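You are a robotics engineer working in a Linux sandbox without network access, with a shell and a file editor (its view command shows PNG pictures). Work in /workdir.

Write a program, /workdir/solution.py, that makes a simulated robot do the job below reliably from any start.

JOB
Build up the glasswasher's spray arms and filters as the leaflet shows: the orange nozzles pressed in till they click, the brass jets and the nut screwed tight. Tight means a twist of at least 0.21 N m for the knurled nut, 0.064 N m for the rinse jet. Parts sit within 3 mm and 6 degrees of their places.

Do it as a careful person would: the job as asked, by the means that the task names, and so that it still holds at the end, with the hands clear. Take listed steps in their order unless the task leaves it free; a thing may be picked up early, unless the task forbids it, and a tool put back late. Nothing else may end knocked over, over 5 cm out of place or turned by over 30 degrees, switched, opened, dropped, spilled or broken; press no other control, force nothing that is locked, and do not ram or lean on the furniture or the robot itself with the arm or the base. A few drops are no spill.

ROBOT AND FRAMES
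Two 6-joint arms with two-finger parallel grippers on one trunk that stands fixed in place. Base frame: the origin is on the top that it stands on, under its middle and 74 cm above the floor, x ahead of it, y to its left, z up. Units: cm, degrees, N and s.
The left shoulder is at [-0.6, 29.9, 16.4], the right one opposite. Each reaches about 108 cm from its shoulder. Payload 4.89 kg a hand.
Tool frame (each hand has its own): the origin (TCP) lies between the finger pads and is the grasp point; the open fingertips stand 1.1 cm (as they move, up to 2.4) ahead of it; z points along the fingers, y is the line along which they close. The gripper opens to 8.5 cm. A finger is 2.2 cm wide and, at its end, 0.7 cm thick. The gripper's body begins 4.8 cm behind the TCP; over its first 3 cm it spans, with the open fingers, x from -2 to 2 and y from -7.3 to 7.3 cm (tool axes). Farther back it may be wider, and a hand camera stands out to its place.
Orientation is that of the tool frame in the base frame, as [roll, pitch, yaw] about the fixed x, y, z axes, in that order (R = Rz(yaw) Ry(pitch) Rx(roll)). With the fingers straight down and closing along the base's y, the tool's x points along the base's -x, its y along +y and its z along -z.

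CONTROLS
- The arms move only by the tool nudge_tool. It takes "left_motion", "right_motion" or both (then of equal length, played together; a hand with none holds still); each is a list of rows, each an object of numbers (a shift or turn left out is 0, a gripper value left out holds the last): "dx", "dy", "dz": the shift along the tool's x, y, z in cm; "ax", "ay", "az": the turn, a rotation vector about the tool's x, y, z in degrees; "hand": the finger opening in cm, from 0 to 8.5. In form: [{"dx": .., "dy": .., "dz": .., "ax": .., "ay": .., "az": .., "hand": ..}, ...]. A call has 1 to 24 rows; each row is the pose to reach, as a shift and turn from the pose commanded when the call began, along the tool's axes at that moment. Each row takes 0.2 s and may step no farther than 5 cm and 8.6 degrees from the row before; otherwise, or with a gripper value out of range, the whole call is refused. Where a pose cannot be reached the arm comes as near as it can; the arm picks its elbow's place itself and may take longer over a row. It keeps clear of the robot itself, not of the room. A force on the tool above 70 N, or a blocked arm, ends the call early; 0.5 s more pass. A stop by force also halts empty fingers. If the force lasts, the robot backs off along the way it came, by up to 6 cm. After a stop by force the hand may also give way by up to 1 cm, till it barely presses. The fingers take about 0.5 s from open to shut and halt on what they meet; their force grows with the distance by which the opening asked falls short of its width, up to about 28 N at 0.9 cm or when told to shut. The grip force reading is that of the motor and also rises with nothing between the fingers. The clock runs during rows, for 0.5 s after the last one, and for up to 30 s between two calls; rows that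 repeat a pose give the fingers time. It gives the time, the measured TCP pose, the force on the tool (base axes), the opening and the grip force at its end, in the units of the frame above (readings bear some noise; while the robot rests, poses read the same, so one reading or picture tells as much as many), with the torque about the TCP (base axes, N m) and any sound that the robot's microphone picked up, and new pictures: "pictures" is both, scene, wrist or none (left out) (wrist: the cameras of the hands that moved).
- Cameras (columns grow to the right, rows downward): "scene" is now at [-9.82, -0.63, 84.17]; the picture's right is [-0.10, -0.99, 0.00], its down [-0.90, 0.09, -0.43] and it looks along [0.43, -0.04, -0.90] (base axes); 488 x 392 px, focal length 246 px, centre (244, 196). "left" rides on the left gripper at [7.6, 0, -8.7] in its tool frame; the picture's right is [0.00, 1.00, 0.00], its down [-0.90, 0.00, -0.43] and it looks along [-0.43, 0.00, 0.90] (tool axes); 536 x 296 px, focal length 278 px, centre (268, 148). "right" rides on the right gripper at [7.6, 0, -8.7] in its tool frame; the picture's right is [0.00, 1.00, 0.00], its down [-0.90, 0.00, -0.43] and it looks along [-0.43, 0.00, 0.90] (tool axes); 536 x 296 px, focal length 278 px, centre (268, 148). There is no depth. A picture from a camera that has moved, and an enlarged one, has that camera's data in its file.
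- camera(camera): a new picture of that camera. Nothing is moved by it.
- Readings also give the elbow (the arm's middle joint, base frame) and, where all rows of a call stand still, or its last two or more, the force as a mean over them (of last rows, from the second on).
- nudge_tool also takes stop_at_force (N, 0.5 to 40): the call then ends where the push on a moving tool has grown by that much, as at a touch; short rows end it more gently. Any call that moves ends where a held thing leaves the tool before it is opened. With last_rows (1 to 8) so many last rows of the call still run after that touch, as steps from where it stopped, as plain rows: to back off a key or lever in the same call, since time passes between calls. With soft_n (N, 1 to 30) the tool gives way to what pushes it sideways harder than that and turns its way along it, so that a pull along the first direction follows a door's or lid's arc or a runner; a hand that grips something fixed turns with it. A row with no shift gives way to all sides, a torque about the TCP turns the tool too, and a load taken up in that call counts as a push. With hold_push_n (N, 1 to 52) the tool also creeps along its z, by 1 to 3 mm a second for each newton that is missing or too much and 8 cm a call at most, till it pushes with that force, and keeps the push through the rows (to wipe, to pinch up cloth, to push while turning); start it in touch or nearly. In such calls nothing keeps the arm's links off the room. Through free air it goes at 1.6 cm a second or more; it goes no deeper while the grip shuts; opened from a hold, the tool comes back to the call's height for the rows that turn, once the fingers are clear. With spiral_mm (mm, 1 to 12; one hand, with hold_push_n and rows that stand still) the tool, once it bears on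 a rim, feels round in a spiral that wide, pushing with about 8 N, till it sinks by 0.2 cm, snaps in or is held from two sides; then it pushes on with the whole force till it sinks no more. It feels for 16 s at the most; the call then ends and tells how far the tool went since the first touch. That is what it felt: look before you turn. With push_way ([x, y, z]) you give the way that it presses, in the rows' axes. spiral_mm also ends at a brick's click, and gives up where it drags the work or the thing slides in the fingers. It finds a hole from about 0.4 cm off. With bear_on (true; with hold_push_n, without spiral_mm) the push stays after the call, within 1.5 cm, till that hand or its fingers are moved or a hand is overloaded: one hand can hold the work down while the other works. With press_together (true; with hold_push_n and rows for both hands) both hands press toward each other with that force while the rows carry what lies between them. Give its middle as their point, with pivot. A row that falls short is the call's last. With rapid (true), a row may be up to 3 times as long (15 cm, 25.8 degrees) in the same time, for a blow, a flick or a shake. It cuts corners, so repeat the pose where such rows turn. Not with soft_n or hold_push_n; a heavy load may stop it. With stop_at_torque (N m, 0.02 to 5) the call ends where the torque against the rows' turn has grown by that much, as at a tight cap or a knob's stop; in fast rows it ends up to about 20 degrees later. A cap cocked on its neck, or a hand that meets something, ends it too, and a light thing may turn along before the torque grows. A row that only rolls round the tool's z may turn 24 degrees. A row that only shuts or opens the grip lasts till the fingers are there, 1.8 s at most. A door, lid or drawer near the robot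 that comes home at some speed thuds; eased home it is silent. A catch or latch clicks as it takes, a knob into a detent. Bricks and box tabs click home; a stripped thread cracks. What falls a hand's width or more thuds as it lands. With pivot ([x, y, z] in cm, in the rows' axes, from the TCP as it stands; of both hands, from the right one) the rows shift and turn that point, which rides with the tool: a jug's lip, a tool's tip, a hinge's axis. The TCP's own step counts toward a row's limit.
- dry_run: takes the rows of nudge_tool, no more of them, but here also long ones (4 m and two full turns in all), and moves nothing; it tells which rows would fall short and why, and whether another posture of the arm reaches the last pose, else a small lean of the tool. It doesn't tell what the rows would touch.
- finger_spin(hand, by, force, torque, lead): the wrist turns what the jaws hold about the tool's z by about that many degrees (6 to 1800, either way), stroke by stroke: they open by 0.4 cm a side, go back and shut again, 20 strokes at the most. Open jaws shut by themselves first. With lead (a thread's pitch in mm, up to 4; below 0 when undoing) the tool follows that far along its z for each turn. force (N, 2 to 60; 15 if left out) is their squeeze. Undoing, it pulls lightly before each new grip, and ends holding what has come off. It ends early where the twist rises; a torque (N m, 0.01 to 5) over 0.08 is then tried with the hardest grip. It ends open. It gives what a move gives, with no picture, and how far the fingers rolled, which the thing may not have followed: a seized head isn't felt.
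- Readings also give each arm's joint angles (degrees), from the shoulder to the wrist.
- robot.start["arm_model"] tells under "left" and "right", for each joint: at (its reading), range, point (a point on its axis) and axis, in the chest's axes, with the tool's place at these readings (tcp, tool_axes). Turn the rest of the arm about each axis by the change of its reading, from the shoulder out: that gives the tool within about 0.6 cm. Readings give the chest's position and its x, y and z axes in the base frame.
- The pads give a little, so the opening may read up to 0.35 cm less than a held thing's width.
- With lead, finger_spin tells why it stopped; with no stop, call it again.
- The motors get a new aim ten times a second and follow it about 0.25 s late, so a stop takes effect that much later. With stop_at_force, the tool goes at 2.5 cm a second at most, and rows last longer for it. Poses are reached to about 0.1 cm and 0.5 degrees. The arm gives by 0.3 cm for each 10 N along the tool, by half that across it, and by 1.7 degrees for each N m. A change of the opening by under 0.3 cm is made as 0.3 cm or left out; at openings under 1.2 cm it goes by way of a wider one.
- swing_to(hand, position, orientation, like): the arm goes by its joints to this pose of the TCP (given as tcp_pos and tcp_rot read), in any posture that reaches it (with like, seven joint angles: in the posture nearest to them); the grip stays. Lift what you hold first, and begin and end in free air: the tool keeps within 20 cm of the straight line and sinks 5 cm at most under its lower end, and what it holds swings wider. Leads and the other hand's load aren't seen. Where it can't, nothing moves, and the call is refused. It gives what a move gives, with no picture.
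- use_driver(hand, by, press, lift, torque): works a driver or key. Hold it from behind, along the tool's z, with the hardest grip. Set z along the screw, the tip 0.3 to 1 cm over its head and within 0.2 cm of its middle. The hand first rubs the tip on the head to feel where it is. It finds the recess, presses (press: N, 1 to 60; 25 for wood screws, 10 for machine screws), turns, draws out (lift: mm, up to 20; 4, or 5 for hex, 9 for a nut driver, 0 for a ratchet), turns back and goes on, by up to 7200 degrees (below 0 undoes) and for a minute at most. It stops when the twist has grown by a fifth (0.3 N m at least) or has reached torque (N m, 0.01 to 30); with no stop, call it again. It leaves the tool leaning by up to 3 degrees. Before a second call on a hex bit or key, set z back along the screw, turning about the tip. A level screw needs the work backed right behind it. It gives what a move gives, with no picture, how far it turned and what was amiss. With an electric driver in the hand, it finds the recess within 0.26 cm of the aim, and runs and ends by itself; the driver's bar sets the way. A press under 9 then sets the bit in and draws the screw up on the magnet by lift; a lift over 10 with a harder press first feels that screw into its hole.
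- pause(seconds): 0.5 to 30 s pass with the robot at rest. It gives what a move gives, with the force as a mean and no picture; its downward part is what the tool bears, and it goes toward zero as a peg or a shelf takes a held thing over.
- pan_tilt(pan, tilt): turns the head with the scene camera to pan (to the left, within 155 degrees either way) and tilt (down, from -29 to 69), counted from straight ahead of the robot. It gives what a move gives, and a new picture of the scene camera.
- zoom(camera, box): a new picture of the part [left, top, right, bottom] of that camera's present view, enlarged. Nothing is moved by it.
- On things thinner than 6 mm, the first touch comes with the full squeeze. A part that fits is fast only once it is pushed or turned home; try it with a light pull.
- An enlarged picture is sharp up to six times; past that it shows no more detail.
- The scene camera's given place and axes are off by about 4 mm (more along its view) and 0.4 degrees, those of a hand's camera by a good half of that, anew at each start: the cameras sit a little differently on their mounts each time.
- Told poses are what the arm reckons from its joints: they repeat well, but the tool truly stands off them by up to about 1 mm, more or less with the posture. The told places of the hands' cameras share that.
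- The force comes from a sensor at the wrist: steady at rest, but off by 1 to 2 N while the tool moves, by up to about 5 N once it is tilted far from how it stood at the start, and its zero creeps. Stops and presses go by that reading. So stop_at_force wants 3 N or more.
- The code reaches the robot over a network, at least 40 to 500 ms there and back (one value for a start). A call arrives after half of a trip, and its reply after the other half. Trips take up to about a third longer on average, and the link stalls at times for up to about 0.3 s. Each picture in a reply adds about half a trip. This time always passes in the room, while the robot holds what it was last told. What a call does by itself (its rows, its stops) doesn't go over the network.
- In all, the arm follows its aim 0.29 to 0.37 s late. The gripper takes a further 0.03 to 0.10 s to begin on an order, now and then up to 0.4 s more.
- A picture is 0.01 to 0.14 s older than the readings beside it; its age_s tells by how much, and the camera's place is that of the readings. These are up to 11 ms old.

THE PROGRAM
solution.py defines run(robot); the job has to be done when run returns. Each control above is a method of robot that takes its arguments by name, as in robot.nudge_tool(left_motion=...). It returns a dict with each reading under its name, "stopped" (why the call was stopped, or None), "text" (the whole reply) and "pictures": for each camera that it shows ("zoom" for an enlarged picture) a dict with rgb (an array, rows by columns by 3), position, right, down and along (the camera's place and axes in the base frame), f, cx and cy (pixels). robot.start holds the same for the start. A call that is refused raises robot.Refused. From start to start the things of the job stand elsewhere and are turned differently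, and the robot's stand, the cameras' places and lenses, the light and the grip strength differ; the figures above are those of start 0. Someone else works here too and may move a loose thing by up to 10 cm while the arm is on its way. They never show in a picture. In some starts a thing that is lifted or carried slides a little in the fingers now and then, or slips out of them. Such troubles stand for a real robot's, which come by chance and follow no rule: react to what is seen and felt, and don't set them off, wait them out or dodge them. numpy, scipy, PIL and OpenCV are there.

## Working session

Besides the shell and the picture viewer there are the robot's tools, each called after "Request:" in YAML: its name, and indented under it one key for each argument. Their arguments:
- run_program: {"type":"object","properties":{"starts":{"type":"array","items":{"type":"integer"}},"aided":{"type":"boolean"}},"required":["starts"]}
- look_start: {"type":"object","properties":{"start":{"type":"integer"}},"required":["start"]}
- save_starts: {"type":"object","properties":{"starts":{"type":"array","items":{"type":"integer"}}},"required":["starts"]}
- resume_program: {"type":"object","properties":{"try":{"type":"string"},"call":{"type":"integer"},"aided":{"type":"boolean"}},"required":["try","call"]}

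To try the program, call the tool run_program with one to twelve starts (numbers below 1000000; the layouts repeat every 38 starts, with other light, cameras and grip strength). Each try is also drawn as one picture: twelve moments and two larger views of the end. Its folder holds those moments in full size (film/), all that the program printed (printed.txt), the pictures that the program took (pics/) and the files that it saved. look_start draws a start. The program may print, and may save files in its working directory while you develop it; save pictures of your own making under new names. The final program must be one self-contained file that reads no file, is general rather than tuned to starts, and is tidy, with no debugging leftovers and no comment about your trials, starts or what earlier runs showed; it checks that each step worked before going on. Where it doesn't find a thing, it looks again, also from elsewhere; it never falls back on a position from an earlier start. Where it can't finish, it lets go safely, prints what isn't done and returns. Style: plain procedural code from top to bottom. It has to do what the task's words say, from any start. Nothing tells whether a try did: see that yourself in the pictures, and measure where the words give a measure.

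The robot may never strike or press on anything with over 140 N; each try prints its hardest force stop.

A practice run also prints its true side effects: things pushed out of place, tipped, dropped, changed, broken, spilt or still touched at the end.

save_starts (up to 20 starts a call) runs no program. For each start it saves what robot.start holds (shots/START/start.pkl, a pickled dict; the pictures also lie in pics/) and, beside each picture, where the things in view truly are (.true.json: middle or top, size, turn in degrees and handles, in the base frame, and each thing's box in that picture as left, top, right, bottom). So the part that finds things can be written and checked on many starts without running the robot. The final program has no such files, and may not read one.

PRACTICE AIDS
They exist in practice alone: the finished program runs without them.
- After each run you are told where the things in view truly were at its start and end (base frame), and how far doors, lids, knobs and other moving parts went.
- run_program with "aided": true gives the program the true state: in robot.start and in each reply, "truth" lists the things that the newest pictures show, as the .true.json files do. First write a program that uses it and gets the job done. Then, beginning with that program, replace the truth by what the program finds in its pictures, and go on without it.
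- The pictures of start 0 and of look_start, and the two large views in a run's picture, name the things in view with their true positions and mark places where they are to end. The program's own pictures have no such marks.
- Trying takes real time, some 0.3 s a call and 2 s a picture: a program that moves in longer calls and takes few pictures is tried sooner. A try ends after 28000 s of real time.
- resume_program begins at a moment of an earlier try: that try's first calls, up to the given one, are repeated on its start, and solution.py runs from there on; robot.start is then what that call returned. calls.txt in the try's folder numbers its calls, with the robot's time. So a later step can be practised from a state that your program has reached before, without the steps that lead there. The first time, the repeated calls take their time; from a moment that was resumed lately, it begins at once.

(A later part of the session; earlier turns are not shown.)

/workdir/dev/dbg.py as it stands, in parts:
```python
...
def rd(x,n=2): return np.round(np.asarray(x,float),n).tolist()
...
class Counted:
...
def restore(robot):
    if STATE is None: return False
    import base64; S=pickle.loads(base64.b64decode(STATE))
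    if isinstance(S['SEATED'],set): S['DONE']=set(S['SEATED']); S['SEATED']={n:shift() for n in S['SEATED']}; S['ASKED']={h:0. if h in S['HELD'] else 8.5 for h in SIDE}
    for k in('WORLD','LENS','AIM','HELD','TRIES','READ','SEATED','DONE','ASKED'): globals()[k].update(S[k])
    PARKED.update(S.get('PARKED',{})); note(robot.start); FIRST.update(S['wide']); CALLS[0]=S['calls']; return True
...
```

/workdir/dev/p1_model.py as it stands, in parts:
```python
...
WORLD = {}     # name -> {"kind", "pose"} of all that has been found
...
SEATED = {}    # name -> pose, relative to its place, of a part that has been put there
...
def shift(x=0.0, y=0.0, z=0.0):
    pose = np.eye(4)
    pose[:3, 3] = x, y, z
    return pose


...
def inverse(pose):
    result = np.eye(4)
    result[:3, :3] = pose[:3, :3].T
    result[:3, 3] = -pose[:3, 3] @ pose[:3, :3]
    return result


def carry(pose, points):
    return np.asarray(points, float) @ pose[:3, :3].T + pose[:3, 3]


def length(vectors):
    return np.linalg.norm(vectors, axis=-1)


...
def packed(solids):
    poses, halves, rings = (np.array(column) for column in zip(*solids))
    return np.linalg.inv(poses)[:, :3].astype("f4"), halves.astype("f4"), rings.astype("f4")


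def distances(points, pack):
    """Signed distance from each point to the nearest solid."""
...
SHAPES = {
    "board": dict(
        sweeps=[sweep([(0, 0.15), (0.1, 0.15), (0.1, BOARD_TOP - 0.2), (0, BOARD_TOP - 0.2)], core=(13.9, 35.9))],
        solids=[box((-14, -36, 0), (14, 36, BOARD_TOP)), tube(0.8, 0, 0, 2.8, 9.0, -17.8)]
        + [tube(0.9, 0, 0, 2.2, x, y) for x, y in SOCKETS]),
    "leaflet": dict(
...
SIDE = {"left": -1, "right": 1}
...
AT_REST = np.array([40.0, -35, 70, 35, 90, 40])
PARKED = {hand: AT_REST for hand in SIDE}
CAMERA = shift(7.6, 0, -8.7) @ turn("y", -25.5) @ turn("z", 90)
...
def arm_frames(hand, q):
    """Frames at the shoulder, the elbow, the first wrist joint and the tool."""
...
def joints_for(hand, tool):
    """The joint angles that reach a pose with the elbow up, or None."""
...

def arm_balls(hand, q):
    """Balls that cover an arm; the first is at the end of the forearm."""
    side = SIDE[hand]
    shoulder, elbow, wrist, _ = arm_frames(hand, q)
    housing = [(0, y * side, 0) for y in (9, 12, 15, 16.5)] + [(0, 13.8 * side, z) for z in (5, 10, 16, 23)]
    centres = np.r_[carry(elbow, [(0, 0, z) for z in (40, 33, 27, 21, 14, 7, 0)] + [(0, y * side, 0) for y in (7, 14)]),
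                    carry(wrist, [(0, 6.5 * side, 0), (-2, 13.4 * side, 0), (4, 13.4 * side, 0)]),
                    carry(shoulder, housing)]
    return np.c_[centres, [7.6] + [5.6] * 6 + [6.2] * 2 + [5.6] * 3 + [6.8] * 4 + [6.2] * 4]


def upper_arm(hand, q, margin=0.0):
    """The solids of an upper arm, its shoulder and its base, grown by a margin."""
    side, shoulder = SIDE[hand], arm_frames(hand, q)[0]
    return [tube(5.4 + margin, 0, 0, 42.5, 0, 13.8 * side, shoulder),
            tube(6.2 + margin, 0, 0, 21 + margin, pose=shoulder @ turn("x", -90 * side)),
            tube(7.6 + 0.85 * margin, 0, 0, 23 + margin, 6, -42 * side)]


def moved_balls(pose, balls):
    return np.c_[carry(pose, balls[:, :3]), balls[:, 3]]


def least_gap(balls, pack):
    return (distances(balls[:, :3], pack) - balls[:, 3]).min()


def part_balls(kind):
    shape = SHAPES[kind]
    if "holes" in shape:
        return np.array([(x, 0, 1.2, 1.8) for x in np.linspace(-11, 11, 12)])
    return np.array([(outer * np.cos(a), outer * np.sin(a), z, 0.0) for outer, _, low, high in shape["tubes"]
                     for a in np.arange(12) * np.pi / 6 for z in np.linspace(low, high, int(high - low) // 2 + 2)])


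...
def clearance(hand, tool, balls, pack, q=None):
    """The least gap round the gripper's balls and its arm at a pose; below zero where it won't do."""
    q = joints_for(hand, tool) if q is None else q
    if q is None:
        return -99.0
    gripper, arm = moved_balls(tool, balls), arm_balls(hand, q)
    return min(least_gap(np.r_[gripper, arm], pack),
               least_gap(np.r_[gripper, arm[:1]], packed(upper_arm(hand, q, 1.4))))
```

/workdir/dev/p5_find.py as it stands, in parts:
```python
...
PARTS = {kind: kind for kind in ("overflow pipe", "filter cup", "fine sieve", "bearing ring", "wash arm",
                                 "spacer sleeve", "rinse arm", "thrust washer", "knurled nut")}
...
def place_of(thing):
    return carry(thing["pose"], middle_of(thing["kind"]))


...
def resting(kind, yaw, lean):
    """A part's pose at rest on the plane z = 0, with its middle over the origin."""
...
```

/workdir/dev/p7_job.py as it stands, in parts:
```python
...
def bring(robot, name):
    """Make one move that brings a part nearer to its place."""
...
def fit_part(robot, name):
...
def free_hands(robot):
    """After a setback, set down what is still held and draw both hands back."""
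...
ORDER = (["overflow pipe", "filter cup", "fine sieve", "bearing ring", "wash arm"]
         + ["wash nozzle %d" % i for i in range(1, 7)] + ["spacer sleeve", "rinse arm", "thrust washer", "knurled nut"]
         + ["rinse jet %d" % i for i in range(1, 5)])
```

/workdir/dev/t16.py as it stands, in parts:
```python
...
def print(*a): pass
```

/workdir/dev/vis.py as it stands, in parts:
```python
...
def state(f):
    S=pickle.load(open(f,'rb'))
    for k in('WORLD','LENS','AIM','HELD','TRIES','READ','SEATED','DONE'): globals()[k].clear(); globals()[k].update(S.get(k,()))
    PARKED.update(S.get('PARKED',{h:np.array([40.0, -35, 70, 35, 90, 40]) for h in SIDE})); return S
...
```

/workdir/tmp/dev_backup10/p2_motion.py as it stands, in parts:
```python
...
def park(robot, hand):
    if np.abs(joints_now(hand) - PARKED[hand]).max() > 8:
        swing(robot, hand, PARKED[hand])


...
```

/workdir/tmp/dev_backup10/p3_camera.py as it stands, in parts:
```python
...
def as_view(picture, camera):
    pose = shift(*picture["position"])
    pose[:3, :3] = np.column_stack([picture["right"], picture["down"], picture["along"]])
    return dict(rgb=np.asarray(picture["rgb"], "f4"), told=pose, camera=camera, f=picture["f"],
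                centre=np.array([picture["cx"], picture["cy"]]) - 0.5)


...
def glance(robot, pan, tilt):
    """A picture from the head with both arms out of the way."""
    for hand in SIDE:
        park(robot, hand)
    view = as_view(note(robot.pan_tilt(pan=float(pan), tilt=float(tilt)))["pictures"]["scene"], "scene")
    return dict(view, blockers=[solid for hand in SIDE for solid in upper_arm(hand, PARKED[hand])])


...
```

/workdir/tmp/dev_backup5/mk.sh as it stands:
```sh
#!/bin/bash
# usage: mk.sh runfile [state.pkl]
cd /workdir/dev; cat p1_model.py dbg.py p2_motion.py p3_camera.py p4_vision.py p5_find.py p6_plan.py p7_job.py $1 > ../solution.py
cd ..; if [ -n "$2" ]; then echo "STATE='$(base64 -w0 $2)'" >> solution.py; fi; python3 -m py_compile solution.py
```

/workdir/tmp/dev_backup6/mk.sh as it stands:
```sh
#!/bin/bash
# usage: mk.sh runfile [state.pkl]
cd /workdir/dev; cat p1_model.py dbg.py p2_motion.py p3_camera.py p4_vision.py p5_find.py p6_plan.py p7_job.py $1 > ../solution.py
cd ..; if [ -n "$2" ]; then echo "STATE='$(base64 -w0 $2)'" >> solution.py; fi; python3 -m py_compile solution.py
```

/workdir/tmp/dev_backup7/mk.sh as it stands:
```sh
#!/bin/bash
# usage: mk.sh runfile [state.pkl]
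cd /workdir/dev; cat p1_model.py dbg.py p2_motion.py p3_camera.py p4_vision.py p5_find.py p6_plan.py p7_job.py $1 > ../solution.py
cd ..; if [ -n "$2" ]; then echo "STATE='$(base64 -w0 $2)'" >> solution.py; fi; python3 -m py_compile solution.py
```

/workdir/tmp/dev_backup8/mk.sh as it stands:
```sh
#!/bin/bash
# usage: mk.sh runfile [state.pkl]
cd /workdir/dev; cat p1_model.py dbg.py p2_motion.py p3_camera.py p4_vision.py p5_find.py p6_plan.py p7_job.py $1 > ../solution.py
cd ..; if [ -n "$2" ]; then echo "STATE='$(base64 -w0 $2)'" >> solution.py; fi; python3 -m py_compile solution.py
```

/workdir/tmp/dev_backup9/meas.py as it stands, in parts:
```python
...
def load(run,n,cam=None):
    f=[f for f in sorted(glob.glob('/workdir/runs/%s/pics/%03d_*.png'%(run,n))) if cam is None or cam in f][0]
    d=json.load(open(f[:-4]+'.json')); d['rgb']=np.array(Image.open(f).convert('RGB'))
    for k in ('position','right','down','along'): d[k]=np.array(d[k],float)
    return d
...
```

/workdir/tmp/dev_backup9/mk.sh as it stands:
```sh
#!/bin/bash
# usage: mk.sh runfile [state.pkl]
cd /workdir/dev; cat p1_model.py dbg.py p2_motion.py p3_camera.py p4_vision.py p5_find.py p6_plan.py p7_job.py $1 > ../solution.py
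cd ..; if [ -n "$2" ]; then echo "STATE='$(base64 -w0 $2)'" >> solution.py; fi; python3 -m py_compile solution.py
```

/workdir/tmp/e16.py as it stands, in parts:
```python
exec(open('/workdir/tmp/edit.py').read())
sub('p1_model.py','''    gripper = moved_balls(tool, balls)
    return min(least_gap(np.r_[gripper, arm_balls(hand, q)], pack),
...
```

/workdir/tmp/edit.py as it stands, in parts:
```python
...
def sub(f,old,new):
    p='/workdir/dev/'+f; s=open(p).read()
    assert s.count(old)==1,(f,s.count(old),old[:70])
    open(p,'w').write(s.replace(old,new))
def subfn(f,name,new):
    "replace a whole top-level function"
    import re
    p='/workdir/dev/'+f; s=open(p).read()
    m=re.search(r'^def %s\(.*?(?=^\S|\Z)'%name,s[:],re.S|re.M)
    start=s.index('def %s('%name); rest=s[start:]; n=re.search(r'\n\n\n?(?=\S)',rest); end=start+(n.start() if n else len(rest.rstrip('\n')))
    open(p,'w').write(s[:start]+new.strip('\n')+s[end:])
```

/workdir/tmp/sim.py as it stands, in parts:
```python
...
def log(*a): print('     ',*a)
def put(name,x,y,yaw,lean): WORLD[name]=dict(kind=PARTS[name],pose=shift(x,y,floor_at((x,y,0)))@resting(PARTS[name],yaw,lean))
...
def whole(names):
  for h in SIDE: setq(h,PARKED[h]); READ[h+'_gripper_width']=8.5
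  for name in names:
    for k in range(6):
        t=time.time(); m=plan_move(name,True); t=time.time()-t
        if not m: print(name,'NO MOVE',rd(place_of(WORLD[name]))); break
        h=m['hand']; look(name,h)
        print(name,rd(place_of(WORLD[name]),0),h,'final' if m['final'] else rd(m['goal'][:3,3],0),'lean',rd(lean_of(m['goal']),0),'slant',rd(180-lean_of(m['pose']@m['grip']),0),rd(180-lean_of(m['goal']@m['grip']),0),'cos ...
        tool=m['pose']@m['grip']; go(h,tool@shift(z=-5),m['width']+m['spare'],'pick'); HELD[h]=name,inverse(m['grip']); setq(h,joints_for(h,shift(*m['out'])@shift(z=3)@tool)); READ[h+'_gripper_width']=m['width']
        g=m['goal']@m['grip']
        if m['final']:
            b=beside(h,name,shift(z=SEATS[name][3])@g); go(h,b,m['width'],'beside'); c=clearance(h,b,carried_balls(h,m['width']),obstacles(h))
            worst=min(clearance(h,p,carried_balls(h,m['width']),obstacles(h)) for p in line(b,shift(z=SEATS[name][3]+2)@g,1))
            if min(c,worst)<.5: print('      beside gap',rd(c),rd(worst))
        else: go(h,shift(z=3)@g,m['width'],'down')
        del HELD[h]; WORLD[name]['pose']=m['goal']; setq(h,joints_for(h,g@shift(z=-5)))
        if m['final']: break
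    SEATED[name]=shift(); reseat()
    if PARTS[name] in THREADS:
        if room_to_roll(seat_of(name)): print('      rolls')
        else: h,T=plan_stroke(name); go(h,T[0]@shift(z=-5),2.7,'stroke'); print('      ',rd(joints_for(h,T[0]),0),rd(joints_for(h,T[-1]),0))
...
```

```bash
cd /workdir; grep -vE "^\[[0-9]+\] +(hold|refit|again|at |shut|line up|set down|finger_spin)" runs/059_start112/log.txt | cut -c1-210 | grep -v "survey {" | sed -n 1,130p
```

```text
[2468] located knurled nut [27.15, -39.7, 6.59] 43.04 0.32
[2468] SETBACK knurled nut the knurled nut is not where it was 
[2487] survey plate [0.04, 0.06, -0.0, 0.0, 0.0, 0.14] 0.87
[2523] located knurled nut [41.23, -59.04, 2.89] 92.46 0.0
[2523] SETBACK knurled nut the knurled nut is not where it was 
[2541] survey plate [0.04, 0.07, -0.0, 0.0, 0.0, 0.23] 0.87
[2586] located knurled nut [43.79, -51.45, 2.01] 100.1 0.31
[2586] SETBACK knurled nut the knurled nut is not where it was 
[2605] survey plate [0.04, 0.06, -0.0, 0.0, 0.0, 0.13] 0.87
[2650] located knurled nut [14.14, -81.32, 1.56] 90.0 0.81
[2650] PLAN knurled nut right [28.97, -92.87, 1.56] lean 90.0 slant 14.0 14.0 spare 1.2 cost 16.01 width 3.15
[2660]    send right 5 None {} |  ['the right upper arm leant on something, up to 7 N']
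[2663]    send right 3 None {} |  ['the right upper arm leant on something, up to 13 N']
[2666]    send right 12 None {'stop_at_force': 5} |  ['the right upper arm leant on something, up to 19 N']
[2668]    send right 2 0 {} |  ['the right upper arm leant on something, up to 19 N']
[2671]    send right 8 None {'stop_at_force': 18} |  ['the right upper arm leant on something, up to 20 N']
[2677]    send right 22 None {} |  ['the right upper arm leant on something, up to 10 N']
[2700] located knurled nut [28.41, -91.99, 1.56] 90.0 0.78
[2700] PLAN knurled nut right [30.0, -92.05, 0.0] lean 0.0 slant 30.0 60.0 spare 1.2 cost 3.7 width 3.12
[2707]    send right 11 None {} |  ['the right upper arm leant on something, up to 6 N']
[2709]    send right 3 None {} |  ['the right upper arm leant on something, up to 5 N']
[2756] located knurled nut [29.96, -92.06, 0.95] 0.0 0.93
[2756] PLAN knurled nut right final lean 0.0 slant 0.0 0.0 spare 1.2 cost 1.0 width 3.12
[2802]   thread taken True 0 0.01 [-0.9, -0.1, -0.4]
[2806] in place? knurled nut [-0.03, -0.01, -0.03, -0.1, 0.31, 0.0] 0.91
[2883]   spun [-0.08, 0.01, 0.43] 146.9 [0.2, 0.3, -0.6]
[2948]   spun [-0.16, 0.01, 0.16] 145.6 [-0.6, -0.3, -0.4]
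[2986]   spun [-0.06, -0.01, 0.04] 95.1 [0.1, -0.8, -0.2]
[2990]   twist 2.0 0.34 rest 0.0
[2994] == CHECKPOINT 1126 knurled nut
[3002] located rinse jet 1 [19.77, -70.99, 2.15] 0.0 0.83
[3002] PLAN rinse jet 1 right final lean 0.0 slant 0.0 0.0 spare 1.2 cost 2.21 width 1.74
[3008]    send right 7 None {} |  ['the right upper arm leant on something, up to 14 N']
[3010]    send right 3 None {} |  ['the right upper arm leant on something, up to 11 N']
[3014]    send right 12 None {'stop_at_force': 5} |  ['the right upper arm leant on something, up to 8 N']
[3015]    send right 2 0 {} |  ['the right upper arm leant on something, up to 6 N']
[3018]    send right 8 None {'stop_at_force': 18} |  ['the right upper arm leant on something, up to 7 N']
[3024]    send right 21 None {} |  ['the right upper arm leant on something, up to 6 N']
[3038]   thread taken True 0 0.01 [-0.6, -0.2, 0.3]
[3043] in place? rinse jet 1 [-0.01, 0.12, 0.0, 0.15, -0.12, 0.0] 0.92
[3115]   spun [-0.06, 0.04, -0.13] 147.3 [0.2, -1.2, -0.2]
[3139]   spun [-0.07, 0.06, 0.07] -38.4 [-0.2, -0.1, -0.3]
[3147]   twist 4.0 0.09 rest 0.02
[3151] == CHECKPOINT 1165 rinse jet 1
[3159] located rinse jet 2 [20.55, -79.09, 2.15] 0.0 0.92
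[3159] PLAN rinse jet 2 right final lean 0.0 slant 0.0 0.0 spare 1.2 cost 1.02 width 1.74
[3197]   thread taken True 0 0.02 [-0.3, -0.7, -0.7]
[3202] in place? rinse jet 2 [-0.02, -0.03, 0.0, 0.02, 0.08, 0.0] 0.92
[3273]   spun [-0.05, 0.06, 0.03] 154.3 [-0.2, -0.5, 0.0]
[3295]   spun [-0.07, 0.07, -0.02] -40.5 [-0.4, -0.1, 0.2]
[3300]   twist 1.0 0.1 rest 0.02
[3304] == CHECKPOINT 1201 rinse jet 2
[3314] located rinse jet 3 [12.73, -75.81, 0.95] 180.0 0.83
[3314] PLAN rinse jet 3 right [29.89, -81.94, 2.58] lean 115.0 slant 40.0 25.0 spare 1.2 cost 3.39 width 1.74
[3376] located rinse jet 3 [29.87, -82.1, 2.07] 90.0 0.82
[3376] PLAN rinse jet 3 right [30.0, -81.55, 1.7] lean 0.0 slant 30.0 60.0 spare 1.2 cost 4.0 width 1.74
[3404]    send right 13 None {} | stopped in row 11 (right hand): the held thing left the tool; the commanded pose is now th ['stopped in row 11 (right hand): the held thing left the tool; the commanded pose is
[3404] SETBACK rinse jet 3 the rinse jet slipped from the fingers 
[3418] survey plate [0.04, 0.07, -0.0, -0.0, 0.0, 0.26] 0.92
[3451]    send right 18 None {} |  ['the right upper arm leant on something, up to 7 N']
[3451] located rinse jet 3 [14.59, -66.41, 0.87] 90.0 0.9
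[3451] PLAN rinse jet 3 right [33.0, -75.55, 1.7] lean 0.0 slant 50.0 40.0 spare 1.2 cost 7.82 width 1.74
[3455]    send right 2 2.94 {} |  ['the right upper arm leant on something, up to 7 N']
[3455] SETBACK rinse jet 3 no free way for the right arm 
[3461]    send right 10 None {'stop_at_force': 15} |  ['the right upper arm leant on something, up to 7 N']
[3471] survey plate [0.03, 0.06, -0.0, -0.0, 0.0, 0.29] 0.92
[3503] located rinse jet 3 [14.62, -66.42, 0.87] 90.0 0.89
[3503] PLAN rinse jet 3 right [33.0, -75.55, 1.7] lean 0.0 slant 50.0 40.0 spare 1.2 cost 8.41 width 1.74
[3508] SETBACK rinse jet 3 no free way for the right arm 
[3524] survey plate [0.03, 0.06, -0.0, -0.0, 0.0, 0.29] 0.92
[3558] located rinse jet 3 [14.59, -66.42, 0.87] 90.0 0.87
[3558] PLAN rinse jet 3 right [30.0, -81.55, 1.7] lean 0.0 slant 50.0 40.0 spare 1.2 cost 8.74 width 1.74
[3562] SETBACK rinse jet 3 no free way for the right arm 
[3578] survey plate [0.03, 0.06, -0.0, -0.0, 0.0, 0.29] 0.92
[3612] located rinse jet 3 [14.62, -66.41, 0.87] 90.0 0.9
[3612] PLAN rinse jet 3 right [28.5, -81.55, 1.7] lean 0.0 slant 50.0 40.0 spare 1.2 cost 7.8 width 1.74
[3616] SETBACK rinse jet 3 no free way for the right arm 
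[3634] survey plate [0.03, 0.06, -0.0, -0.0, 0.0, 0.3] 0.92
[3666] located rinse jet 3 [14.62, -66.42, 0.87] 90.0 0.92
[3666] PLAN rinse jet 3 right [19.5, -80.05, 1.7] lean 0.0 slant 50.0 40.0 spare 1.2 cost 8.39 width 1.74
[3671] SETBACK rinse jet 3 no free way for the right arm 
[3687] survey plate [0.03, 0.06, -0.0, -0.0, 0.0, 0.29] 0.92
[3725] located rinse jet 3 [14.6, -66.43, 0.87] 90.0 0.92
[3725] PLAN rinse jet 3 right [30.0, -80.05, 1.7] lean 0.0 slant 50.0 40.0 spare 1.2 cost 9.22 width 1.74
[3729] SETBACK rinse jet 3 no free way for the right arm 
[3746] survey plate [0.03, 0.06, -0.0, -0.0, 0.0, 0.3] 0.92
[3781] located rinse jet 3 [14.63, -66.44, 0.87] 90.0 0.85
[3781] PLAN rinse jet 3 right [33.0, -81.55, 1.7] lean 0.0 slant 50.0 40.0 spare 1.2 cost 8.14 width 1.74
[3785] SETBACK rinse jet 3 no free way for the right arm 
[3802] survey plate [0.03, 0.06, -0.0, -0.0, 0.0, 0.3] 0.92
[3838] located rinse jet 3 [14.6, -66.45, 0.87] 90.0 0.89
[3838] PLAN rinse jet 3 right [33.0, -72.55, 1.7] lean 0.0 slant 50.0 40.0 spare 1.2 cost 8.62 width 1.74
[3842] SETBACK rinse jet 3 no free way for the right arm 
[3859] survey plate [0.03, 0.06, -0.0, -0.0, 0.0, 0.29] 0.92
[3893] located rinse jet 3 [14.63, -66.41, 0.87] 90.0 0.87
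[3893] PLAN rinse jet 3 right [30.0, -81.55, 1.7] lean 0.0 slant 50.0 40.0 spare 1.2 cost 9.18 width 1.74
[3897] SETBACK rinse jet 3 no free way for the right arm 
[3915] survey plate [0.03, 0.06, -0.0, -0.0, 0.0, 0.3] 0.92
[3946]    send right 22 None {} |  ['the right upper arm leant on something, up to 8 N']
[3947]    send right 1 None {} |  ['the right upper arm leant on something, up to 7 N']
[3947] located rinse jet 3 [14.6, -66.42, 0.87] 90.0 0.89
[3947] PLAN rinse jet 3 right [30.0, -77.05, 1.7] lean 0.0 slant 50.0 40.0 spare 1.2 cost 8.75 width 1.74
[3951]    send right 2 2.94 {} |  ['the right upper arm leant on something, up to 7 N']
[3951] SETBACK rinse jet 3 no free way for the right arm 
[3956]    send right 10 None {'stop_at_force': 15} |  ['the right upper arm leant on something, up to 6 N']
[3966] survey plate [0.04, 0.05, -0.0, -0.0, 0.0, 0.44] 0.92
[4000] located rinse jet 3 [14.63, -66.43, 0.87] 90.0 0.86
[4000] PLAN rinse jet 3 right [28.5, -81.55, 1.7] lean 0.0 slant 50.0 40.0 spare 1.2 cost 7.88 width 1.74
[4004] SETBACK rinse jet 3 no free way for the right arm 
[4021] located rinse jet 4 [29.88, -89.12, 0.95] 180.0 0.92
[4021] PLAN rinse jet 4 right [30.0, -83.45, 2.58] lean 115.0 slant 30.0 35.0 spare 1.2 cost 2.75 width 1.74
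[4078] located rinse jet 4 [30.08, -83.55, 2.07] 90.0 0.85
[4078] PLAN rinse jet 4 right [30.0, -83.05, 1.7] lean 0.0 slant 30.0 60.0 spare 1.2 cost 3.93 width 1.74
[4129] located rinse jet 4 [30.01, -83.09, 2.15] 0.0 0.87
[4129] PLAN rinse jet 4 right final lean 0.0 slant 0.0 0.0 spare 1.2 cost 1.03 width 1.74
[4166]   thread taken False 0 0.67 [-0.1, -0.7, -0.2]
[4173]   wiggled 0.28 [-0.8, -0.7, 0.3]
[4175]   thread taken True 11 -0.03 [-0.5, -0.8, -0.6]
[4180] in place? rinse jet 4 [0.01, -0.03, -0.0, 0.15, -0.01, -0.0] 0.95
[4260]   spun [-0.06, -0.06, -0.17] 83.7 [-0.7, -0.3, 0.6]
[4264]   twist 1.0 0.11 rest 0.0
[4268] == CHECKPOINT 1648 rinse jet 4
```

```bash
cd /workdir; cat > tmp/r4.py <<'EOF'
import sys; sys.argv=sys.argv+['x']
exec(open('tmp/sim.py').read())
run='059_start112'
calls=[l.split() for l in open('runs/%s/calls.txt'%run)]; print(calls[0],calls[-1],len(calls))
fs=sorted([f for f in glob.glob('runs/%s/pics/*.json'%run) if 'true' not in f],key=lambda f:int(f.split('/')[-1].split('_')[0])); print(len(fs),fs[:3])
T=[float(c[1]) for c in calls if c[3] in('zoom','pan_tilt')]; print(len(T))
fs=[f for f in fs if not f.split('/')[-1].startswith('000')]; T=T[-len(fs):]
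leant=[float(re.match(r'\[(\d+)',l).group(1)) for l in open('runs/%s/log.txt'%run) if 'leant' in l]
state('runs/058_start112/state_937.pkl')
for t,f in zip(T,fs):
    j=json.load(open(f))
    if j['position'][0]<-9 and j['position'][2]>80: continue
    j['rgb']=np.zeros((2,2,3)); tool=as_view(j,'x')['told']@inverse(CAMERA); q=joints_for('right',tool)
    if q is None or q[0]>-70: continue
    if t>2994: state('runs/059_start112/state_1126.pkl')
    if t>3151: state('runs/059_start112/state_1165.pkl')
    if t>3304: state('runs/059_start112/state_1201.pkl')
    sh=arm_frames('right',q)[0]; out=[]
    for n in ('rinse arm','overflow pipe','rinse jet 1','rinse jet 2'):
        if n not in SEATED: continue
        s=SHAPES[PARTS[n]]
        P=np.array([(x,y,z) for x in np.linspace(-11.7,11.7,40) for y in (-1.2,1.2) for z in (0,1.4)]) if n=='rinse arm' else part_balls(PARTS[n])[:,:3]
        P=carry(WORLD[n]['pose'],P); d=distances(P,packed(upper_arm('right',q))); out.append((n,rd(d.min(),1),rd(carry(inverse(sh),P[d.argmin()]),1)))
    print(int(t),'LEANT' if any(abs(t-l)<1.5 for l in leant) else '     ',rd(q[:3],0),sorted(out,key=lambda o:o[1])[:2])
EOF
python tmp/r4.py
```

```text
['1', '1.7', 's', 'nudge_tool'] ['1651', '4278.2', 's', 'nudge_tool'] 1651
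396 ['runs/059_start112/pics/1004_zoom.json', 'runs/059_start112/pics/1006_scene.json', 'runs/059_start112/pics/1007_zoom.json']
714
2642       [-78.0, -1.0, 132.0] [('rinse arm', 3.1, [8.9, 14.2, -2.9]), ('overflow pipe', 15.5, [21.2, 16.8, -4.6])]
2650       [-83.0, -2.0, 132.0] [('rinse arm', 1.9, [7.5, 14.9, -3.1]), ('overflow pipe', 14.0, [19.5, 18.5, -5.2])]
2660 LEANT [-86.0, 3.0, 131.0] [('rinse arm', 1.1, [6.9, 15.3, -2.4]), ('overflow pipe', 12.9, [18.8, 19.6, -3.3])]
2695       [-80.0, 15.0, 111.0] [('rinse arm', 2.6, [8.8, 14.5, -0.5]), ('overflow pipe', 14.8, [21.0, 17.5, 1.3])]
2700       [-80.0, 16.0, 111.0] [('rinse arm', 2.8, [9.0, 14.4, -0.4]), ('overflow pipe', 15.1, [21.2, 17.2, 1.4])]
2706 LEANT [-88.0, 11.0, 139.0] [('rinse arm', 0.8, [6.8, 15.5, -1.5]), ('overflow pipe', 12.4, [18.6, 20.1, -0.7])]
2751       [-79.0, 17.0, 111.0] [('rinse arm', 3.0, [9.2, 14.2, -0.2]), ('overflow pipe', 15.3, [21.5, 16.9, 1.8])]
2756       [-78.0, 18.0, 110.0] [('rinse arm', 3.2, [9.4, 14.1, 0.0]), ('overflow pipe', 15.6, [21.7, 16.6, 2.2])]
2765       [-78.0, 18.0, 110.0] [('rinse arm', 3.1, [9.3, 14.2, 0.1]), ('overflow pipe', 15.4, [21.4, 16.9, 2.5])]
3001       [-82.0, -4.0, 125.0] [('rinse arm', 2.6, [8.1, 14.6, -3.4]), ('overflow pipe', 14.7, [20.0, 18.1, -5.8])]
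3008 LEANT [-89.0, -17.0, 144.0] [('rinse arm', 0.7, [5.3, 15.6, -4.5]), ('overflow pipe', 12.2, [15.9, 20.6, -9.3])]
3154       [-88.0, -5.0, 133.0] [('rinse jet 1', 1.8, [7.7, 21.1, -2.1]), ('rinse arm', 1.9, [7.3, 21.1, -3.4])]
3159       [-87.0, -4.0, 132.0] [('rinse jet 1', 2.1, [8.1, 20.9, -2.0]), ('rinse arm', 2.2, [7.7, 21.0, -3.3])]
3166       [-88.0, -3.0, 133.0] [('rinse arm', 1.9, [7.4, 21.1, -3.2]), ('rinse jet 1', 1.9, [7.8, 21.0, -1.8])]
3310       [-82.0, -17.0, 148.0] [('rinse arm', 3.7, [8.3, 14.2, -5.5]), ('rinse jet 1', 4.0, [9.3, 20.1, -4.3])]
3314       [-88.0, -2.0, 126.0] [('rinse arm', 1.8, [7.4, 21.1, -3.1]), ('rinse jet 1', 1.8, [7.8, 21.0, -1.7])]
3372       [-76.0, 4.0, 124.0] [('rinse arm', 5.1, [11.2, 13.1, -2.0]), ('rinse jet 1', 6.1, [12.3, 18.8, -0.5])]
3376       [-76.0, 5.0, 123.0] [('rinse arm', 5.0, [11.1, 13.2, -1.9]), ('rinse jet 1', 5.9, [12.1, 18.9, -0.4])]
3451 LEANT [-89.0, -13.0, 134.0] [('rinse arm', 1.5, [6.4, 21.2, -4.3]), ('rinse jet 1', 1.5, [7.0, 21.2, -3.0])]
3496       [-72.0, -16.0, 142.0] [('rinse arm', 6.0, [10.7, 12.3, -5.9]), ('rinse jet 1', 7.4, [12.6, 17.9, -5.0])]
3503       [-84.0, -14.0, 136.0] [('rinse arm', 3.1, [7.9, 14.6, -4.9]), ('rinse jet 1', 3.1, [8.6, 20.5, -3.6])]
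3550       [-75.0, -11.0, 137.0] [('rinse arm', 5.2, [10.3, 13.0, -4.8]), ('rinse jet 1', 6.2, [11.8, 18.8, -3.7])]
3557       [-84.0, -14.0, 136.0] [('rinse arm', 3.1, [8.0, 14.6, -4.9]), ('rinse jet 1', 3.2, [8.7, 20.5, -3.6])]
3604       [-70.0, -22.0, 147.0] [('rinse arm', 6.3, [10.2, 12.0, -7.2]), ('rinse jet 1', 7.8, [12.3, 17.6, -6.6])]
3612       [-77.0, -26.0, 148.0] [('rinse arm', 4.7, [8.2, 13.4, -7.2]), ('rinse jet 1', 5.5, [9.8, 19.2, -6.4])]
3659       [-72.0, -16.0, 142.0] [('rinse arm', 6.0, [10.7, 12.3, -5.9]), ('rinse jet 1', 7.4, [12.6, 17.9, -5.0])]
3666       [-80.0, -17.0, 139.0] [('rinse arm', 4.2, [8.8, 13.9, -5.5]), ('rinse jet 1', 4.6, [9.9, 19.7, -4.4])]
3714       [-87.0, -6.0, 131.0] [('rinse arm', 2.3, [7.7, 20.9, -3.7]), ('rinse jet 1', 2.3, [8.2, 20.8, -2.3])]
3725       [-77.0, -26.0, 148.0] [('rinse arm', 4.8, [8.3, 13.4, -7.2]), ('rinse jet 1', 5.6, [9.9, 19.2, -6.5])]
3772       [-76.0, -11.0, 137.0] [('rinse arm', 5.1, [10.3, 13.1, -4.8]), ('rinse jet 1', 6.1, [11.7, 18.8, -3.7])]
3781       [-78.0, -21.0, 143.0] [('rinse arm', 4.7, [8.8, 13.5, -6.4]), ('rinse jet 1', 5.4, [10.3, 19.3, -5.4])]
3829       [-87.0, -6.0, 131.0] [('rinse arm', 2.3, [7.7, 20.9, -3.7]), ('rinse jet 1', 2.3, [8.2, 20.8, -2.3])]
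3838       [-80.0, -17.0, 139.0] [('rinse arm', 4.1, [8.7, 13.9, -5.5]), ('rinse jet 1', 4.6, [9.8, 19.8, -4.4])]
3885       [-76.0, -11.0, 137.0] [('rinse arm', 5.2, [10.3, 13.1, -4.9]), ('rinse jet 1', 6.1, [11.7, 18.8, -3.7])]
3893       [-80.0, -17.0, 139.0] [('rinse arm', 4.1, [8.7, 13.9, -5.5]), ('rinse jet 1', 4.6, [9.8, 19.8, -4.4])]
3940       [-75.0, -11.0, 137.0] [('rinse arm', 5.2, [10.3, 13.0, -4.9]), ('rinse jet 1', 6.2, [11.8, 18.8, -3.7])]
3947 LEANT [-89.0, -12.0, 134.0] [('rinse jet 1', 1.4, [7.0, 21.2, -3.0]), ('rinse arm', 1.5, [6.4, 21.2, -4.3])]
3992       [-76.0, -11.0, 137.0] [('rinse arm', 5.2, [10.3, 13.0, -4.8]), ('rinse jet 1', 6.1, [11.8, 18.8, -3.7])]
4000       [-80.0, -17.0, 139.0] [('rinse arm', 4.1, [8.7, 13.9, -5.5]), ('rinse jet 1', 4.6, [9.8, 19.8, -4.4])]
4016       [-78.0, 13.0, 116.0] [('rinse arm', 4.7, [10.9, 13.5, -0.3]), ('rinse jet 1', 5.4, [11.5, 19.3, 1.3])]
4021       [-78.0, 14.0, 115.0] [('rinse arm', 4.6, [10.8, 13.5, -0.3]), ('rinse jet 1', 5.3, [11.4, 19.4, 1.3])]
4035       [-79.0, 12.0, 141.0] [('rinse arm', 4.4, [10.6, 13.7, -0.6]), ('rinse jet 1', 5.0, [11.1, 19.5, 0.9])]
4073       [-76.0, 6.0, 122.0] [('rinse arm', 5.0, [11.1, 13.1, -1.7]), ('rinse jet 1', 6.0, [12.2, 18.9, -0.1])]
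4078       [-77.0, 6.0, 122.0] [('rinse arm', 5.0, [11.0, 13.2, -1.6]), ('rinse jet 1', 5.8, [12.0, 19.0, -0.1])]
4124       [-76.0, 6.0, 122.0] [('rinse arm', 5.1, [11.2, 13.1, -1.6]), ('rinse jet 1', 6.0, [12.2, 18.9, -0.1])]
4129       [-77.0, 7.0, 122.0] [('rinse arm', 5.0, [11.1, 13.2, -1.5]), ('rinse jet 1', 5.8, [12.0, 19.0, 0.0])]
4136       [-76.0, 7.0, 122.0] [('rinse arm', 5.0, [11.2, 13.1, -1.4]), ('rinse jet 1', 6.0, [12.2, 18.9, 0.2])]
```

```bash
cd /workdir; cat > tmp/e17.py <<'EOF'
exec(open('/workdir/tmp/edit.py').read())
subfn('p1_model.py','arm_balls','''def arm_balls(hand, q):
    """Balls that cover an arm, its forearm's end first, and all that its shoulder passed since it was parked."""
    side = SIDE[hand]
    shoulder, elbow, wrist, _ = arm_frames(hand, q)
    swept = np.radians(side * (np.linspace(q[0], PARKED[hand][0], 6) + 90))
    centres = np.r_[carry(elbow, [(0, 0, z) for z in (40, 33, 27, 21, 14, 7, 0)] + [(0, y * side, 0) for y in (7, 14)]),
                    carry(wrist, [(0, 6.5 * side, 0), (-2, 13.4 * side, 0), (4, 13.4 * side, 0)]),
                    carry(shoulder, [(0, 13.4 * side, z) for z in (0, 7, 14, 21)]),
                    shoulder[:3, 3] + 16.5 * np.c_[np.cos(swept), np.sin(swept), 0 * swept]]
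    return np.c_[centres, [7.6] + [5.6] * 6 + [6.2] * 2 + [5.6] * 3 + [8.7] + [7.0] * 3 + [9.3] * 6]
''')
EOF
python tmp/e17.py; cat > tmp/r2.py <<'EOF'
import sys; sys.argv=sys.argv+['x']
exec(open('tmp/sim.py').read())
state('runs/058_start112/state_937.pkl')
PARKED['right']=AT_REST+np.array([43,15,-30,-15,0,0])
WORLD['knurled nut']=dict(kind='knurled nut',pose=shift(14,-81.3,0)@resting('knurled nut',180,90))
S=pickle.load(open('runs/059_start112/state_1648.pkl','rb')); print(rd(place_of(S['WORLD']['rinse jet 3'])))
n=min([n for n in ORDER[-4:]],key=lambda n:length(place_of(WORLD[n])-(14.6,-66.4,1))); WORLD[n]=S['WORLD']['rinse jet 3']
n=min([n for n in ORDER[-4:]],key=lambda n:length(place_of(WORLD[n])-(12.7,-75.8,1))); put(n,12.7,-75.8,0,180)
whole(ORDER[-5:])
EOF
time python tmp/r2.py
```

```text
[14.63, -66.43, 0.87]
      view right 7.24
knurled nut [14.0, -81.0, 2.0] right [36.0, -82.0, 3.0] lean 90.0 slant 30.0 30.0 cost 17.0 t 9.0
knurled nut [36.0, -82.0, 3.0] right [30.0, -77.0, 1.0] lean 0.0 slant 30.0 60.0 cost 2.2 t 0.0
knurled nut [30.0, -77.0, 2.0] right final lean 0.0 slant 0.0 0.0 cost 0.5 t 0.0
      rolls
      !! view no free way for the right arm
rinse jet 1 [21.0, -79.0, 2.0] right [30.0, -80.0, 2.0] lean 0.0 slant 20.0 20.0 cost 1.1 t 1.0
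      !! down no free way for the right arm
rinse jet 1 [30.0, -80.0, 2.0] right final lean 0.0 slant 0.0 0.0 cost 1.2 t 0.0
      rolls
rinse jet 2 [20.0, -71.0, 2.0] right [30.0, -77.0, 2.0] lean 0.0 slant 40.0 40.0 cost 2.3 t 1.0
      !! down no free way for the right arm
      !! view no free way for the right arm
rinse jet 2 [30.0, -77.0, 2.0] right final lean 0.0 slant 0.0 0.0 cost 1.0 t 0.0
      rolls
      view right 6.27
rinse jet 3 [15.0, -66.0, 1.0] right [35.0, -82.0, 2.0] lean 90.0 slant 30.0 30.0 cost 13.4 t 6.0
      !! down no free way for the right arm
rinse jet 3 [35.0, -82.0, 2.0] right [30.0, -82.0, 2.0] lean 0.0 slant 30.0 60.0 cost 4.0 t 1.0
rinse jet 3 [30.0, -82.0, 2.0] right final lean 0.0 slant 20.0 20.0 cost 2.4 t 2.0
      !! beside no free way for the right arm
      stroke right 13 4.51 20.0
       [-40.0, -41.0, 143.0, 95.0, 109.0, -70.0] [-63.0, -37.0, 138.0, 81.0, 93.0, -10.0]
      view right 7.81
rinse jet 4 [13.0, -76.0, 1.0] right [36.0, -83.0, 3.0] lean 115.0 slant 40.0 25.0 cost 3.6 t 8.0
rinse jet 4 [36.0, -83.0, 2.0] right [35.0, -83.0, 3.0] lean 115.0 slant 0.0 0.0 cost 8.1 t 2.0
rinse jet 4 [34.0, -83.0, 2.0] right [35.0, -83.0, 3.0] lean 115.0 slant 0.0 0.0 cost 8.1 t 2.0
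rinse jet 4 [34.0, -83.0, 2.0] right [35.0, -83.0, 3.0] lean 115.0 slant 0.0 0.0 cost 8.1 t 1.0
rinse jet 4 [34.0, -83.0, 2.0] right [35.0, -83.0, 3.0] lean 115.0 slant 0.0 0.0 cost 8.1 t 1.0
rinse jet 4 [34.0, -83.0, 2.0] right [35.0, -83.0, 3.0] lean 115.0 slant 0.0 0.0 cost 8.1 t 1.0
      rolls
real	1m4.890s
user	1m3.766s
sys	0m0.631s
```

```bash
cd /workdir; cat > tmp/e18.py <<'EOF'
exec(open('/workdir/tmp/edit.py').read())
subfn('p1_model.py','arm_balls','''def arm_balls(hand, q):
    """Balls that cover the forearm, from its end, the elbow and the wrist."""
    side = SIDE[hand]
    _, elbow, wrist, _ = arm_frames(hand, q)
    centres = np.r_[carry(elbow, [(0, 0, z) for z in (40, 33, 27, 21, 14, 7, 0)] + [(0, y * side, 0) for y in (7, 14)]),
                    carry(wrist, [(0, 6.5 * side, 0), (-2, 13.4 * side, 0), (4, 13.4 * side, 0)])]
    return np.c_[centres, [7.6] + [5.6] * 6 + [6.2] * 2 + [5.6] * 3]


def shoulder_balls(hand, q):
    """Balls that cover the foot of an upper arm, and all that its shoulder passes on the way from where it parks."""
    side, shoulder = SIDE[hand], arm_frames(hand, q)[0]
    swept = np.radians(side * (np.linspace(q[0], PARKED[hand][0], 6) + 90))
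    centres = np.r_[carry(shoulder, [(0, 13.4 * side, z) for z in (0, 7, 14, 21)]),
                    shoulder[:3, 3] + 16.5 * np.c_[np.cos(swept), np.sin(swept), 0 * swept]]
    return np.c_[centres, [8.7] + [7.0] * 3 + [9.3] * 6]
''')
sub('p1_model.py','''    gripper, arm = moved_balls(tool, balls), arm_balls(hand, q)
    return min(least_gap(np.r_[gripper, arm], pack),
''','''    gripper, arm, at_shoulder = moved_balls(tool, balls), arm_balls(hand, q), least_gap(shoulder_balls(hand, q), pack)
    return min(least_gap(np.r_[gripper, arm], pack), at_shoulder if at_shoulder < 0 else np.inf,
''')
EOF
python tmp/e18.py; sed -i "s/del HELD\[h\]; WORLD\[name\]\['pose'\]=m\['goal'\];/del HELD[h]; WORLD[name]['pose']=m['goal']\n        if abs(lean_of(m['goal'])-115)<1: p=place_of(WORLD[name]); put(name,p[0],p[1],heading(m['goal'][:3,2]),90)\n       /" tmp/sim.py; sed -n 32,37p tmp/sim.py; time python tmp/r2.py
```

```text
            worst=min(clearance(h,p,carried_balls(h,m['width']),obstacles(h)) for p in line(b,shift(z=SEATS[name][3]+2)@g,1))
            if min(c,worst)<.5: print('      beside gap',rd(c),rd(worst))
        else: go(h,shift(z=3)@g,m['width'],'down')
        del HELD[h]; WORLD[name]['pose']=m['goal']
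        if abs(lean_of(m['goal'])-115)<1: p=place_of(WORLD[name]); put(name,p[0],p[1],heading(m['goal'][:3,2]),90)
        setq(h,joints_for(h,g@shift(z=-5)))
[14.63, -66.43, 0.87]
      view right 6.0
knurled nut [14.0, -81.0, 2.0] right [36.0, -82.0, 3.0] lean 90.0 slant 30.0 30.0 cost 16.4 t 7.0
knurled nut [36.0, -82.0, 3.0] right [30.0, -77.0, 1.0] lean 0.0 slant 30.0 60.0 cost 2.2 t 0.0
knurled nut [30.0, -77.0, 2.0] right final lean 0.0 slant 0.0 0.0 cost 0.5 t 0.0
      rolls
rinse jet 1 [21.0, -79.0, 2.0] right [30.0, -80.0, 2.0] lean 0.0 slant 20.0 20.0 cost 1.1 t 1.0
rinse jet 1 [30.0, -80.0, 2.0] right final lean 0.0 slant 0.0 0.0 cost 1.2 t 0.0
      rolls
rinse jet 2 [20.0, -71.0, 2.0] right [30.0, -77.0, 2.0] lean 0.0 slant 40.0 40.0 cost 2.3 t 1.0
rinse jet 2 [30.0, -77.0, 2.0] right final lean 0.0 slant 0.0 0.0 cost 1.0 t 1.0
      rolls
      view right 4.39
rinse jet 3 [15.0, -66.0, 1.0] right [35.0, -82.0, 2.0] lean 90.0 slant 30.0 30.0 cost 13.4 t 6.0
rinse jet 3 [35.0, -82.0, 2.0] right [30.0, -82.0, 2.0] lean 0.0 slant 30.0 60.0 cost 4.0 t 1.0
rinse jet 3 [30.0, -82.0, 2.0] right final lean 0.0 slant 20.0 20.0 cost 2.4 t 2.0
      stroke right 13 4.51 20.0
       [-40.0, -41.0, 143.0, 95.0, 109.0, -70.0] [-63.0, -37.0, 138.0, 81.0, 93.0, -10.0]
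      view right 6.16
rinse jet 4 [13.0, -76.0, 1.0] right [36.0, -83.0, 3.0] lean 115.0 slant 40.0 25.0 cost 3.6 t 9.0
rinse jet 4 [36.0, -83.0, 2.0] right [30.0, -83.0, 2.0] lean 0.0 slant 30.0 60.0 cost 4.0 t 0.0
rinse jet 4 [30.0, -83.0, 2.0] right final lean 0.0 slant 0.0 0.0 cost 1.0 t 1.0
      rolls
real	0m42.816s
user	0m42.072s
sys	0m0.500s
```

```bash
cd /workdir; cat > dev/t17.py <<'EOF'


def run(robot):
    robot = Counted(robot)
    restore(robot)
    PARKED['right'] = AT_REST + np.array([43, 15, -30, -15, 0, 0])
    jets = [WORLD.pop(name) for name in ORDER[-4:]]
    for name, at in zip(("rinse jet 3", "rinse jet 1", "rinse jet 2", "rinse jet 4"), ((20.6, -79), (14.6, -66.4), (19.8, -71), (12.7, -75.8))):
        WORLD[name] = min(jets, key=lambda jet: length(place_of(jet)[:2] - at))
    WORLD['knurled nut'] = dict(kind='knurled nut', pose=shift(14.1, -81.3, 0) @ resting('knurled nut', 180, 90))
    try:
        fit_part(robot, "rinse jet 3")
        bring(robot, "rinse jet 1")
        bring(robot, "knurled nut")
    except Setback as e:
        print(e)
        log("SETBACK", e)
        free_hands(robot)
    park(robot, 'right')
    glance(robot, -40, 57)
EOF
dev/mk.sh t17.py runs/058_start112/state_937.pkl; cat > tmp/r5.py <<'EOF'
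import sys; sys.argv=sys.argv+['x']
exec(open('tmp/sim.py').read())
for d in ('041_start41','041_start44','045_start45','040_start51'):
    f=sorted(glob.glob('runs/%s/state_*.pkl'%d),key=lambda f:int(f.split('_')[-1][:-4]))[0]
    state(f); print('==',d,len(SEATED),flush=True); whole([n for n in ORDER if n not in SEATED and n in WORLD])
EOF
nice -n 19 python tmp/r5.py > tmp/r5.txt 2>&1 &
```

```text
(no output)
```

Request:
resume_program:
  try: "058_start112"
  call: 937
  aided: true

```text
start 112: the program crashed; ended at 2507 s after 29 calls; force stops 0; side effects: none; picture: runs/060_start112/film.png
truly, at the start (base frame, cm): sump plate middle [33.3, -49.0, 8.9], turned -90.0 degrees; filter cup middle [39.9, -73.7, 3.1], turned 110.0 degrees; fine sieve middle [47.3, -81.7, 2.1], turned -35.0 degrees; overflow pipe middle [39.5, -66.8, 5.7], turned -90.0 degrees; bearing ring middle [16.4, -91.0, 0.5], turned 95.0 degrees; wash arm middle [30.5, -28.5, 2.4], turned 0.0 degrees; spacer sleeve middle [33.8, -70.0, 2.3], turned -4.0 degrees; rinse arm middle [34.6, -21.6, 2.2], turned -175.0 degrees; thrust washer middle [33.8, -86.3, 1.4], turned 179.0 degrees; knurled nut middle [14.1, -81.3, 1.5], turned -90.0 degrees; tart middle [38.4, -6.7, 1.4], turned 15.0 degrees; tart middle [38.4, 1.6, 1.4], turned -42.0 degrees; tart middle [30.0, -6.7, 1.4], turned -99.0 degrees; tart middle [30.0, 1.6, 1.4], turned -156.0 degrees; baking tray middle [30.0, -2.6, 0.4], turned 90.0 degrees; tart middle [21.6, -6.7, 1.4], turned 147.0 degrees
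truly, at the end (base frame, cm): sump plate middle [30.4, -49.4, 8.9], turned -88.0 degrees; filter cup middle [24.9, -40.2, 4.9], turned 156.0 degrees; fine sieve middle [25.0, -40.1, 5.5], turned 23.0 degrees; overflow pipe middle [24.3, -61.2, 7.5], turned -97.0 degrees; bearing ring middle [30.4, -49.5, 7.1], turned 158.0 degrees; wash arm middle [30.4, -49.5, 8.8], turned -88.0 degrees; spacer sleeve middle [30.4, -49.5, 11.1], turned 13.0 degrees; rinse arm middle [30.5, -49.4, 13.2], turned -178.0 degrees; thrust washer middle [30.5, -49.4, 14.7], turned 61.0 degrees; knurled nut middle [14.1, -81.3, 1.5], turned -90.0 degrees; wash nozzle middle [30.7, -57.0, 9.5], turned -170.0 degrees; wash nozzle middle [30.0, -38.8, 9.5], turned 88.0 degrees; wash nozzle middle [30.1, -41.9, 9.6], turned -65.0 degrees; wash nozzle middle [30.2, -45.0, 9.5], turned -39.0 degrees; rinse jet middle [12.7, -75.8, 1.0], turned -129.0 degrees; rinse jet middle [19.7, -70.9, 2.2], turned -52.0 degrees
the rinse arm is not where it was
Traceback (most recent call last):
  File "solution.py", line 2315, in run
    fit_part(robot, "rinse jet 3")
    ~~~~~~~~^^^^^^^^^^^^^^^^^^^^^^
  File "solution.py", line 2180, in fit_part
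    bring(robot, name)
    ~~~~~^^^^^^^^^^^^^
  File "solution.py", line 2174, in bring
    (insert if move["final"] else set_down)(robot, move["hand"], move["goal"])
    ~~~~~~~~~~~~~~~~~~~~~~~~~~~~~~~~~~~~~~~^^^^^^^^^^^^^^^^^^^^^^^^^^^^^^^^^^^
  File "solution.py", line 1993, in insert
    check_seat(robot, hand, name)
    ~~~~~~~~~~^^^^^^^^^^^^^^^^^^^
  File "solution.py", line 1818, in check_seat
    refit([view], carrier, point, [0.15, 0.15, 0.05, 0.5, 0.5, 1.5], 0.6)
    ~~~~~^^^^^^^^^^^^^^^^^^^^^^^^^^^^^^^^^^^^^^^^^^^^^^^^^^^^^^^^^^^^^^^^
  File "solution.py", line 1802, in refit
    raise Setback("the %s is not where it was" % thing["kind"])
<run_path>.Setback: the rinse arm is not where it was

During handling of the above exception, another exception occurred:

Traceback (most recent call last):
  File "solution.py", line 2321, in run
    free_hands(robot)
    ~~~~~~~~~~^^^^^^^
  File "solution.py", line 2202, in free_hands
    lift_clear(robot, hand)
    ~~~~~~~~~~^^^^^^^^^^^^^
  File "solution.py", line 1857, in lift_clear
    if feel_toward(robot, hand, shift(z=rise) @ AIM[hand], 18, 0.45):
       ~~~~~~~~~~~^^^^^^^^^^^^^^^^^^^^^^^^^^^^^^^^^^^^^^^^^^^^^^^^^^
  File "solution.py", line 489, in feel_toward
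    return any(send(robot, hand, poses[first:first + 24], stop_at_force=force)["stopped"]
  File "solution.py", line 489, in <genexpr>
    return any(send(robot, hand, poses[first:first + 24], stop_at_force=force)["stopped"]
               ~~~~^^^^^^^^^^^^^^^^^^^^^^^^^^^^^^^^^^^^^^^^^^^^^^^^^^^^^^^^^^^
  File "solution.py", line 457, in send
    raise Setback("the %s slipped from the fingers" % PARTS[HELD[hand][0]])
<run_path>.Setback: the rinse jet slipped from the fingers
```

```bash
cd /workdir; grep -vE "^\[[0-9]+\] +(hold|refit|again|at |shut|line up|set down|finger_spin)" runs/060_start112/log.txt | cut -c1-170 | grep -v "survey {" | sed -n 1,90p; grep -E "==|!!|NO MOVE|stroke|long way|beside|Error" tmp/r5.txt
```

```text
[2445] located rinse jet 3 [20.57, -79.06, 2.15] 0.0 0.82
[2445] PLAN rinse jet 3 right final lean 0.0 slant 20.0 20.0 spare 1.2 cost 2.59 width 1.74
[2484]   thread taken False 0 0.55 [0.2, -1.0, -1.2]
[2491]   wiggled -0.08 [-6.3, 0.4, 2.7]
[2494]   thread taken False 11 0.4 [0.3, -0.9, -2.7]
[2499] resync right [0.1, -0.13, 0.22, -0.0, 0.33, -0.3]
[2499] SETBACK the rinse arm is not where it was
[2506]    send right 8 None {'stop_at_force': 18} | stopped in row 8 (right hand): the held thing left the tool; the commanded pose is now the ['stopped in row 8 (right h
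== 041_start41 0
      long way beside 136 1.6
== 041_start44 0
```

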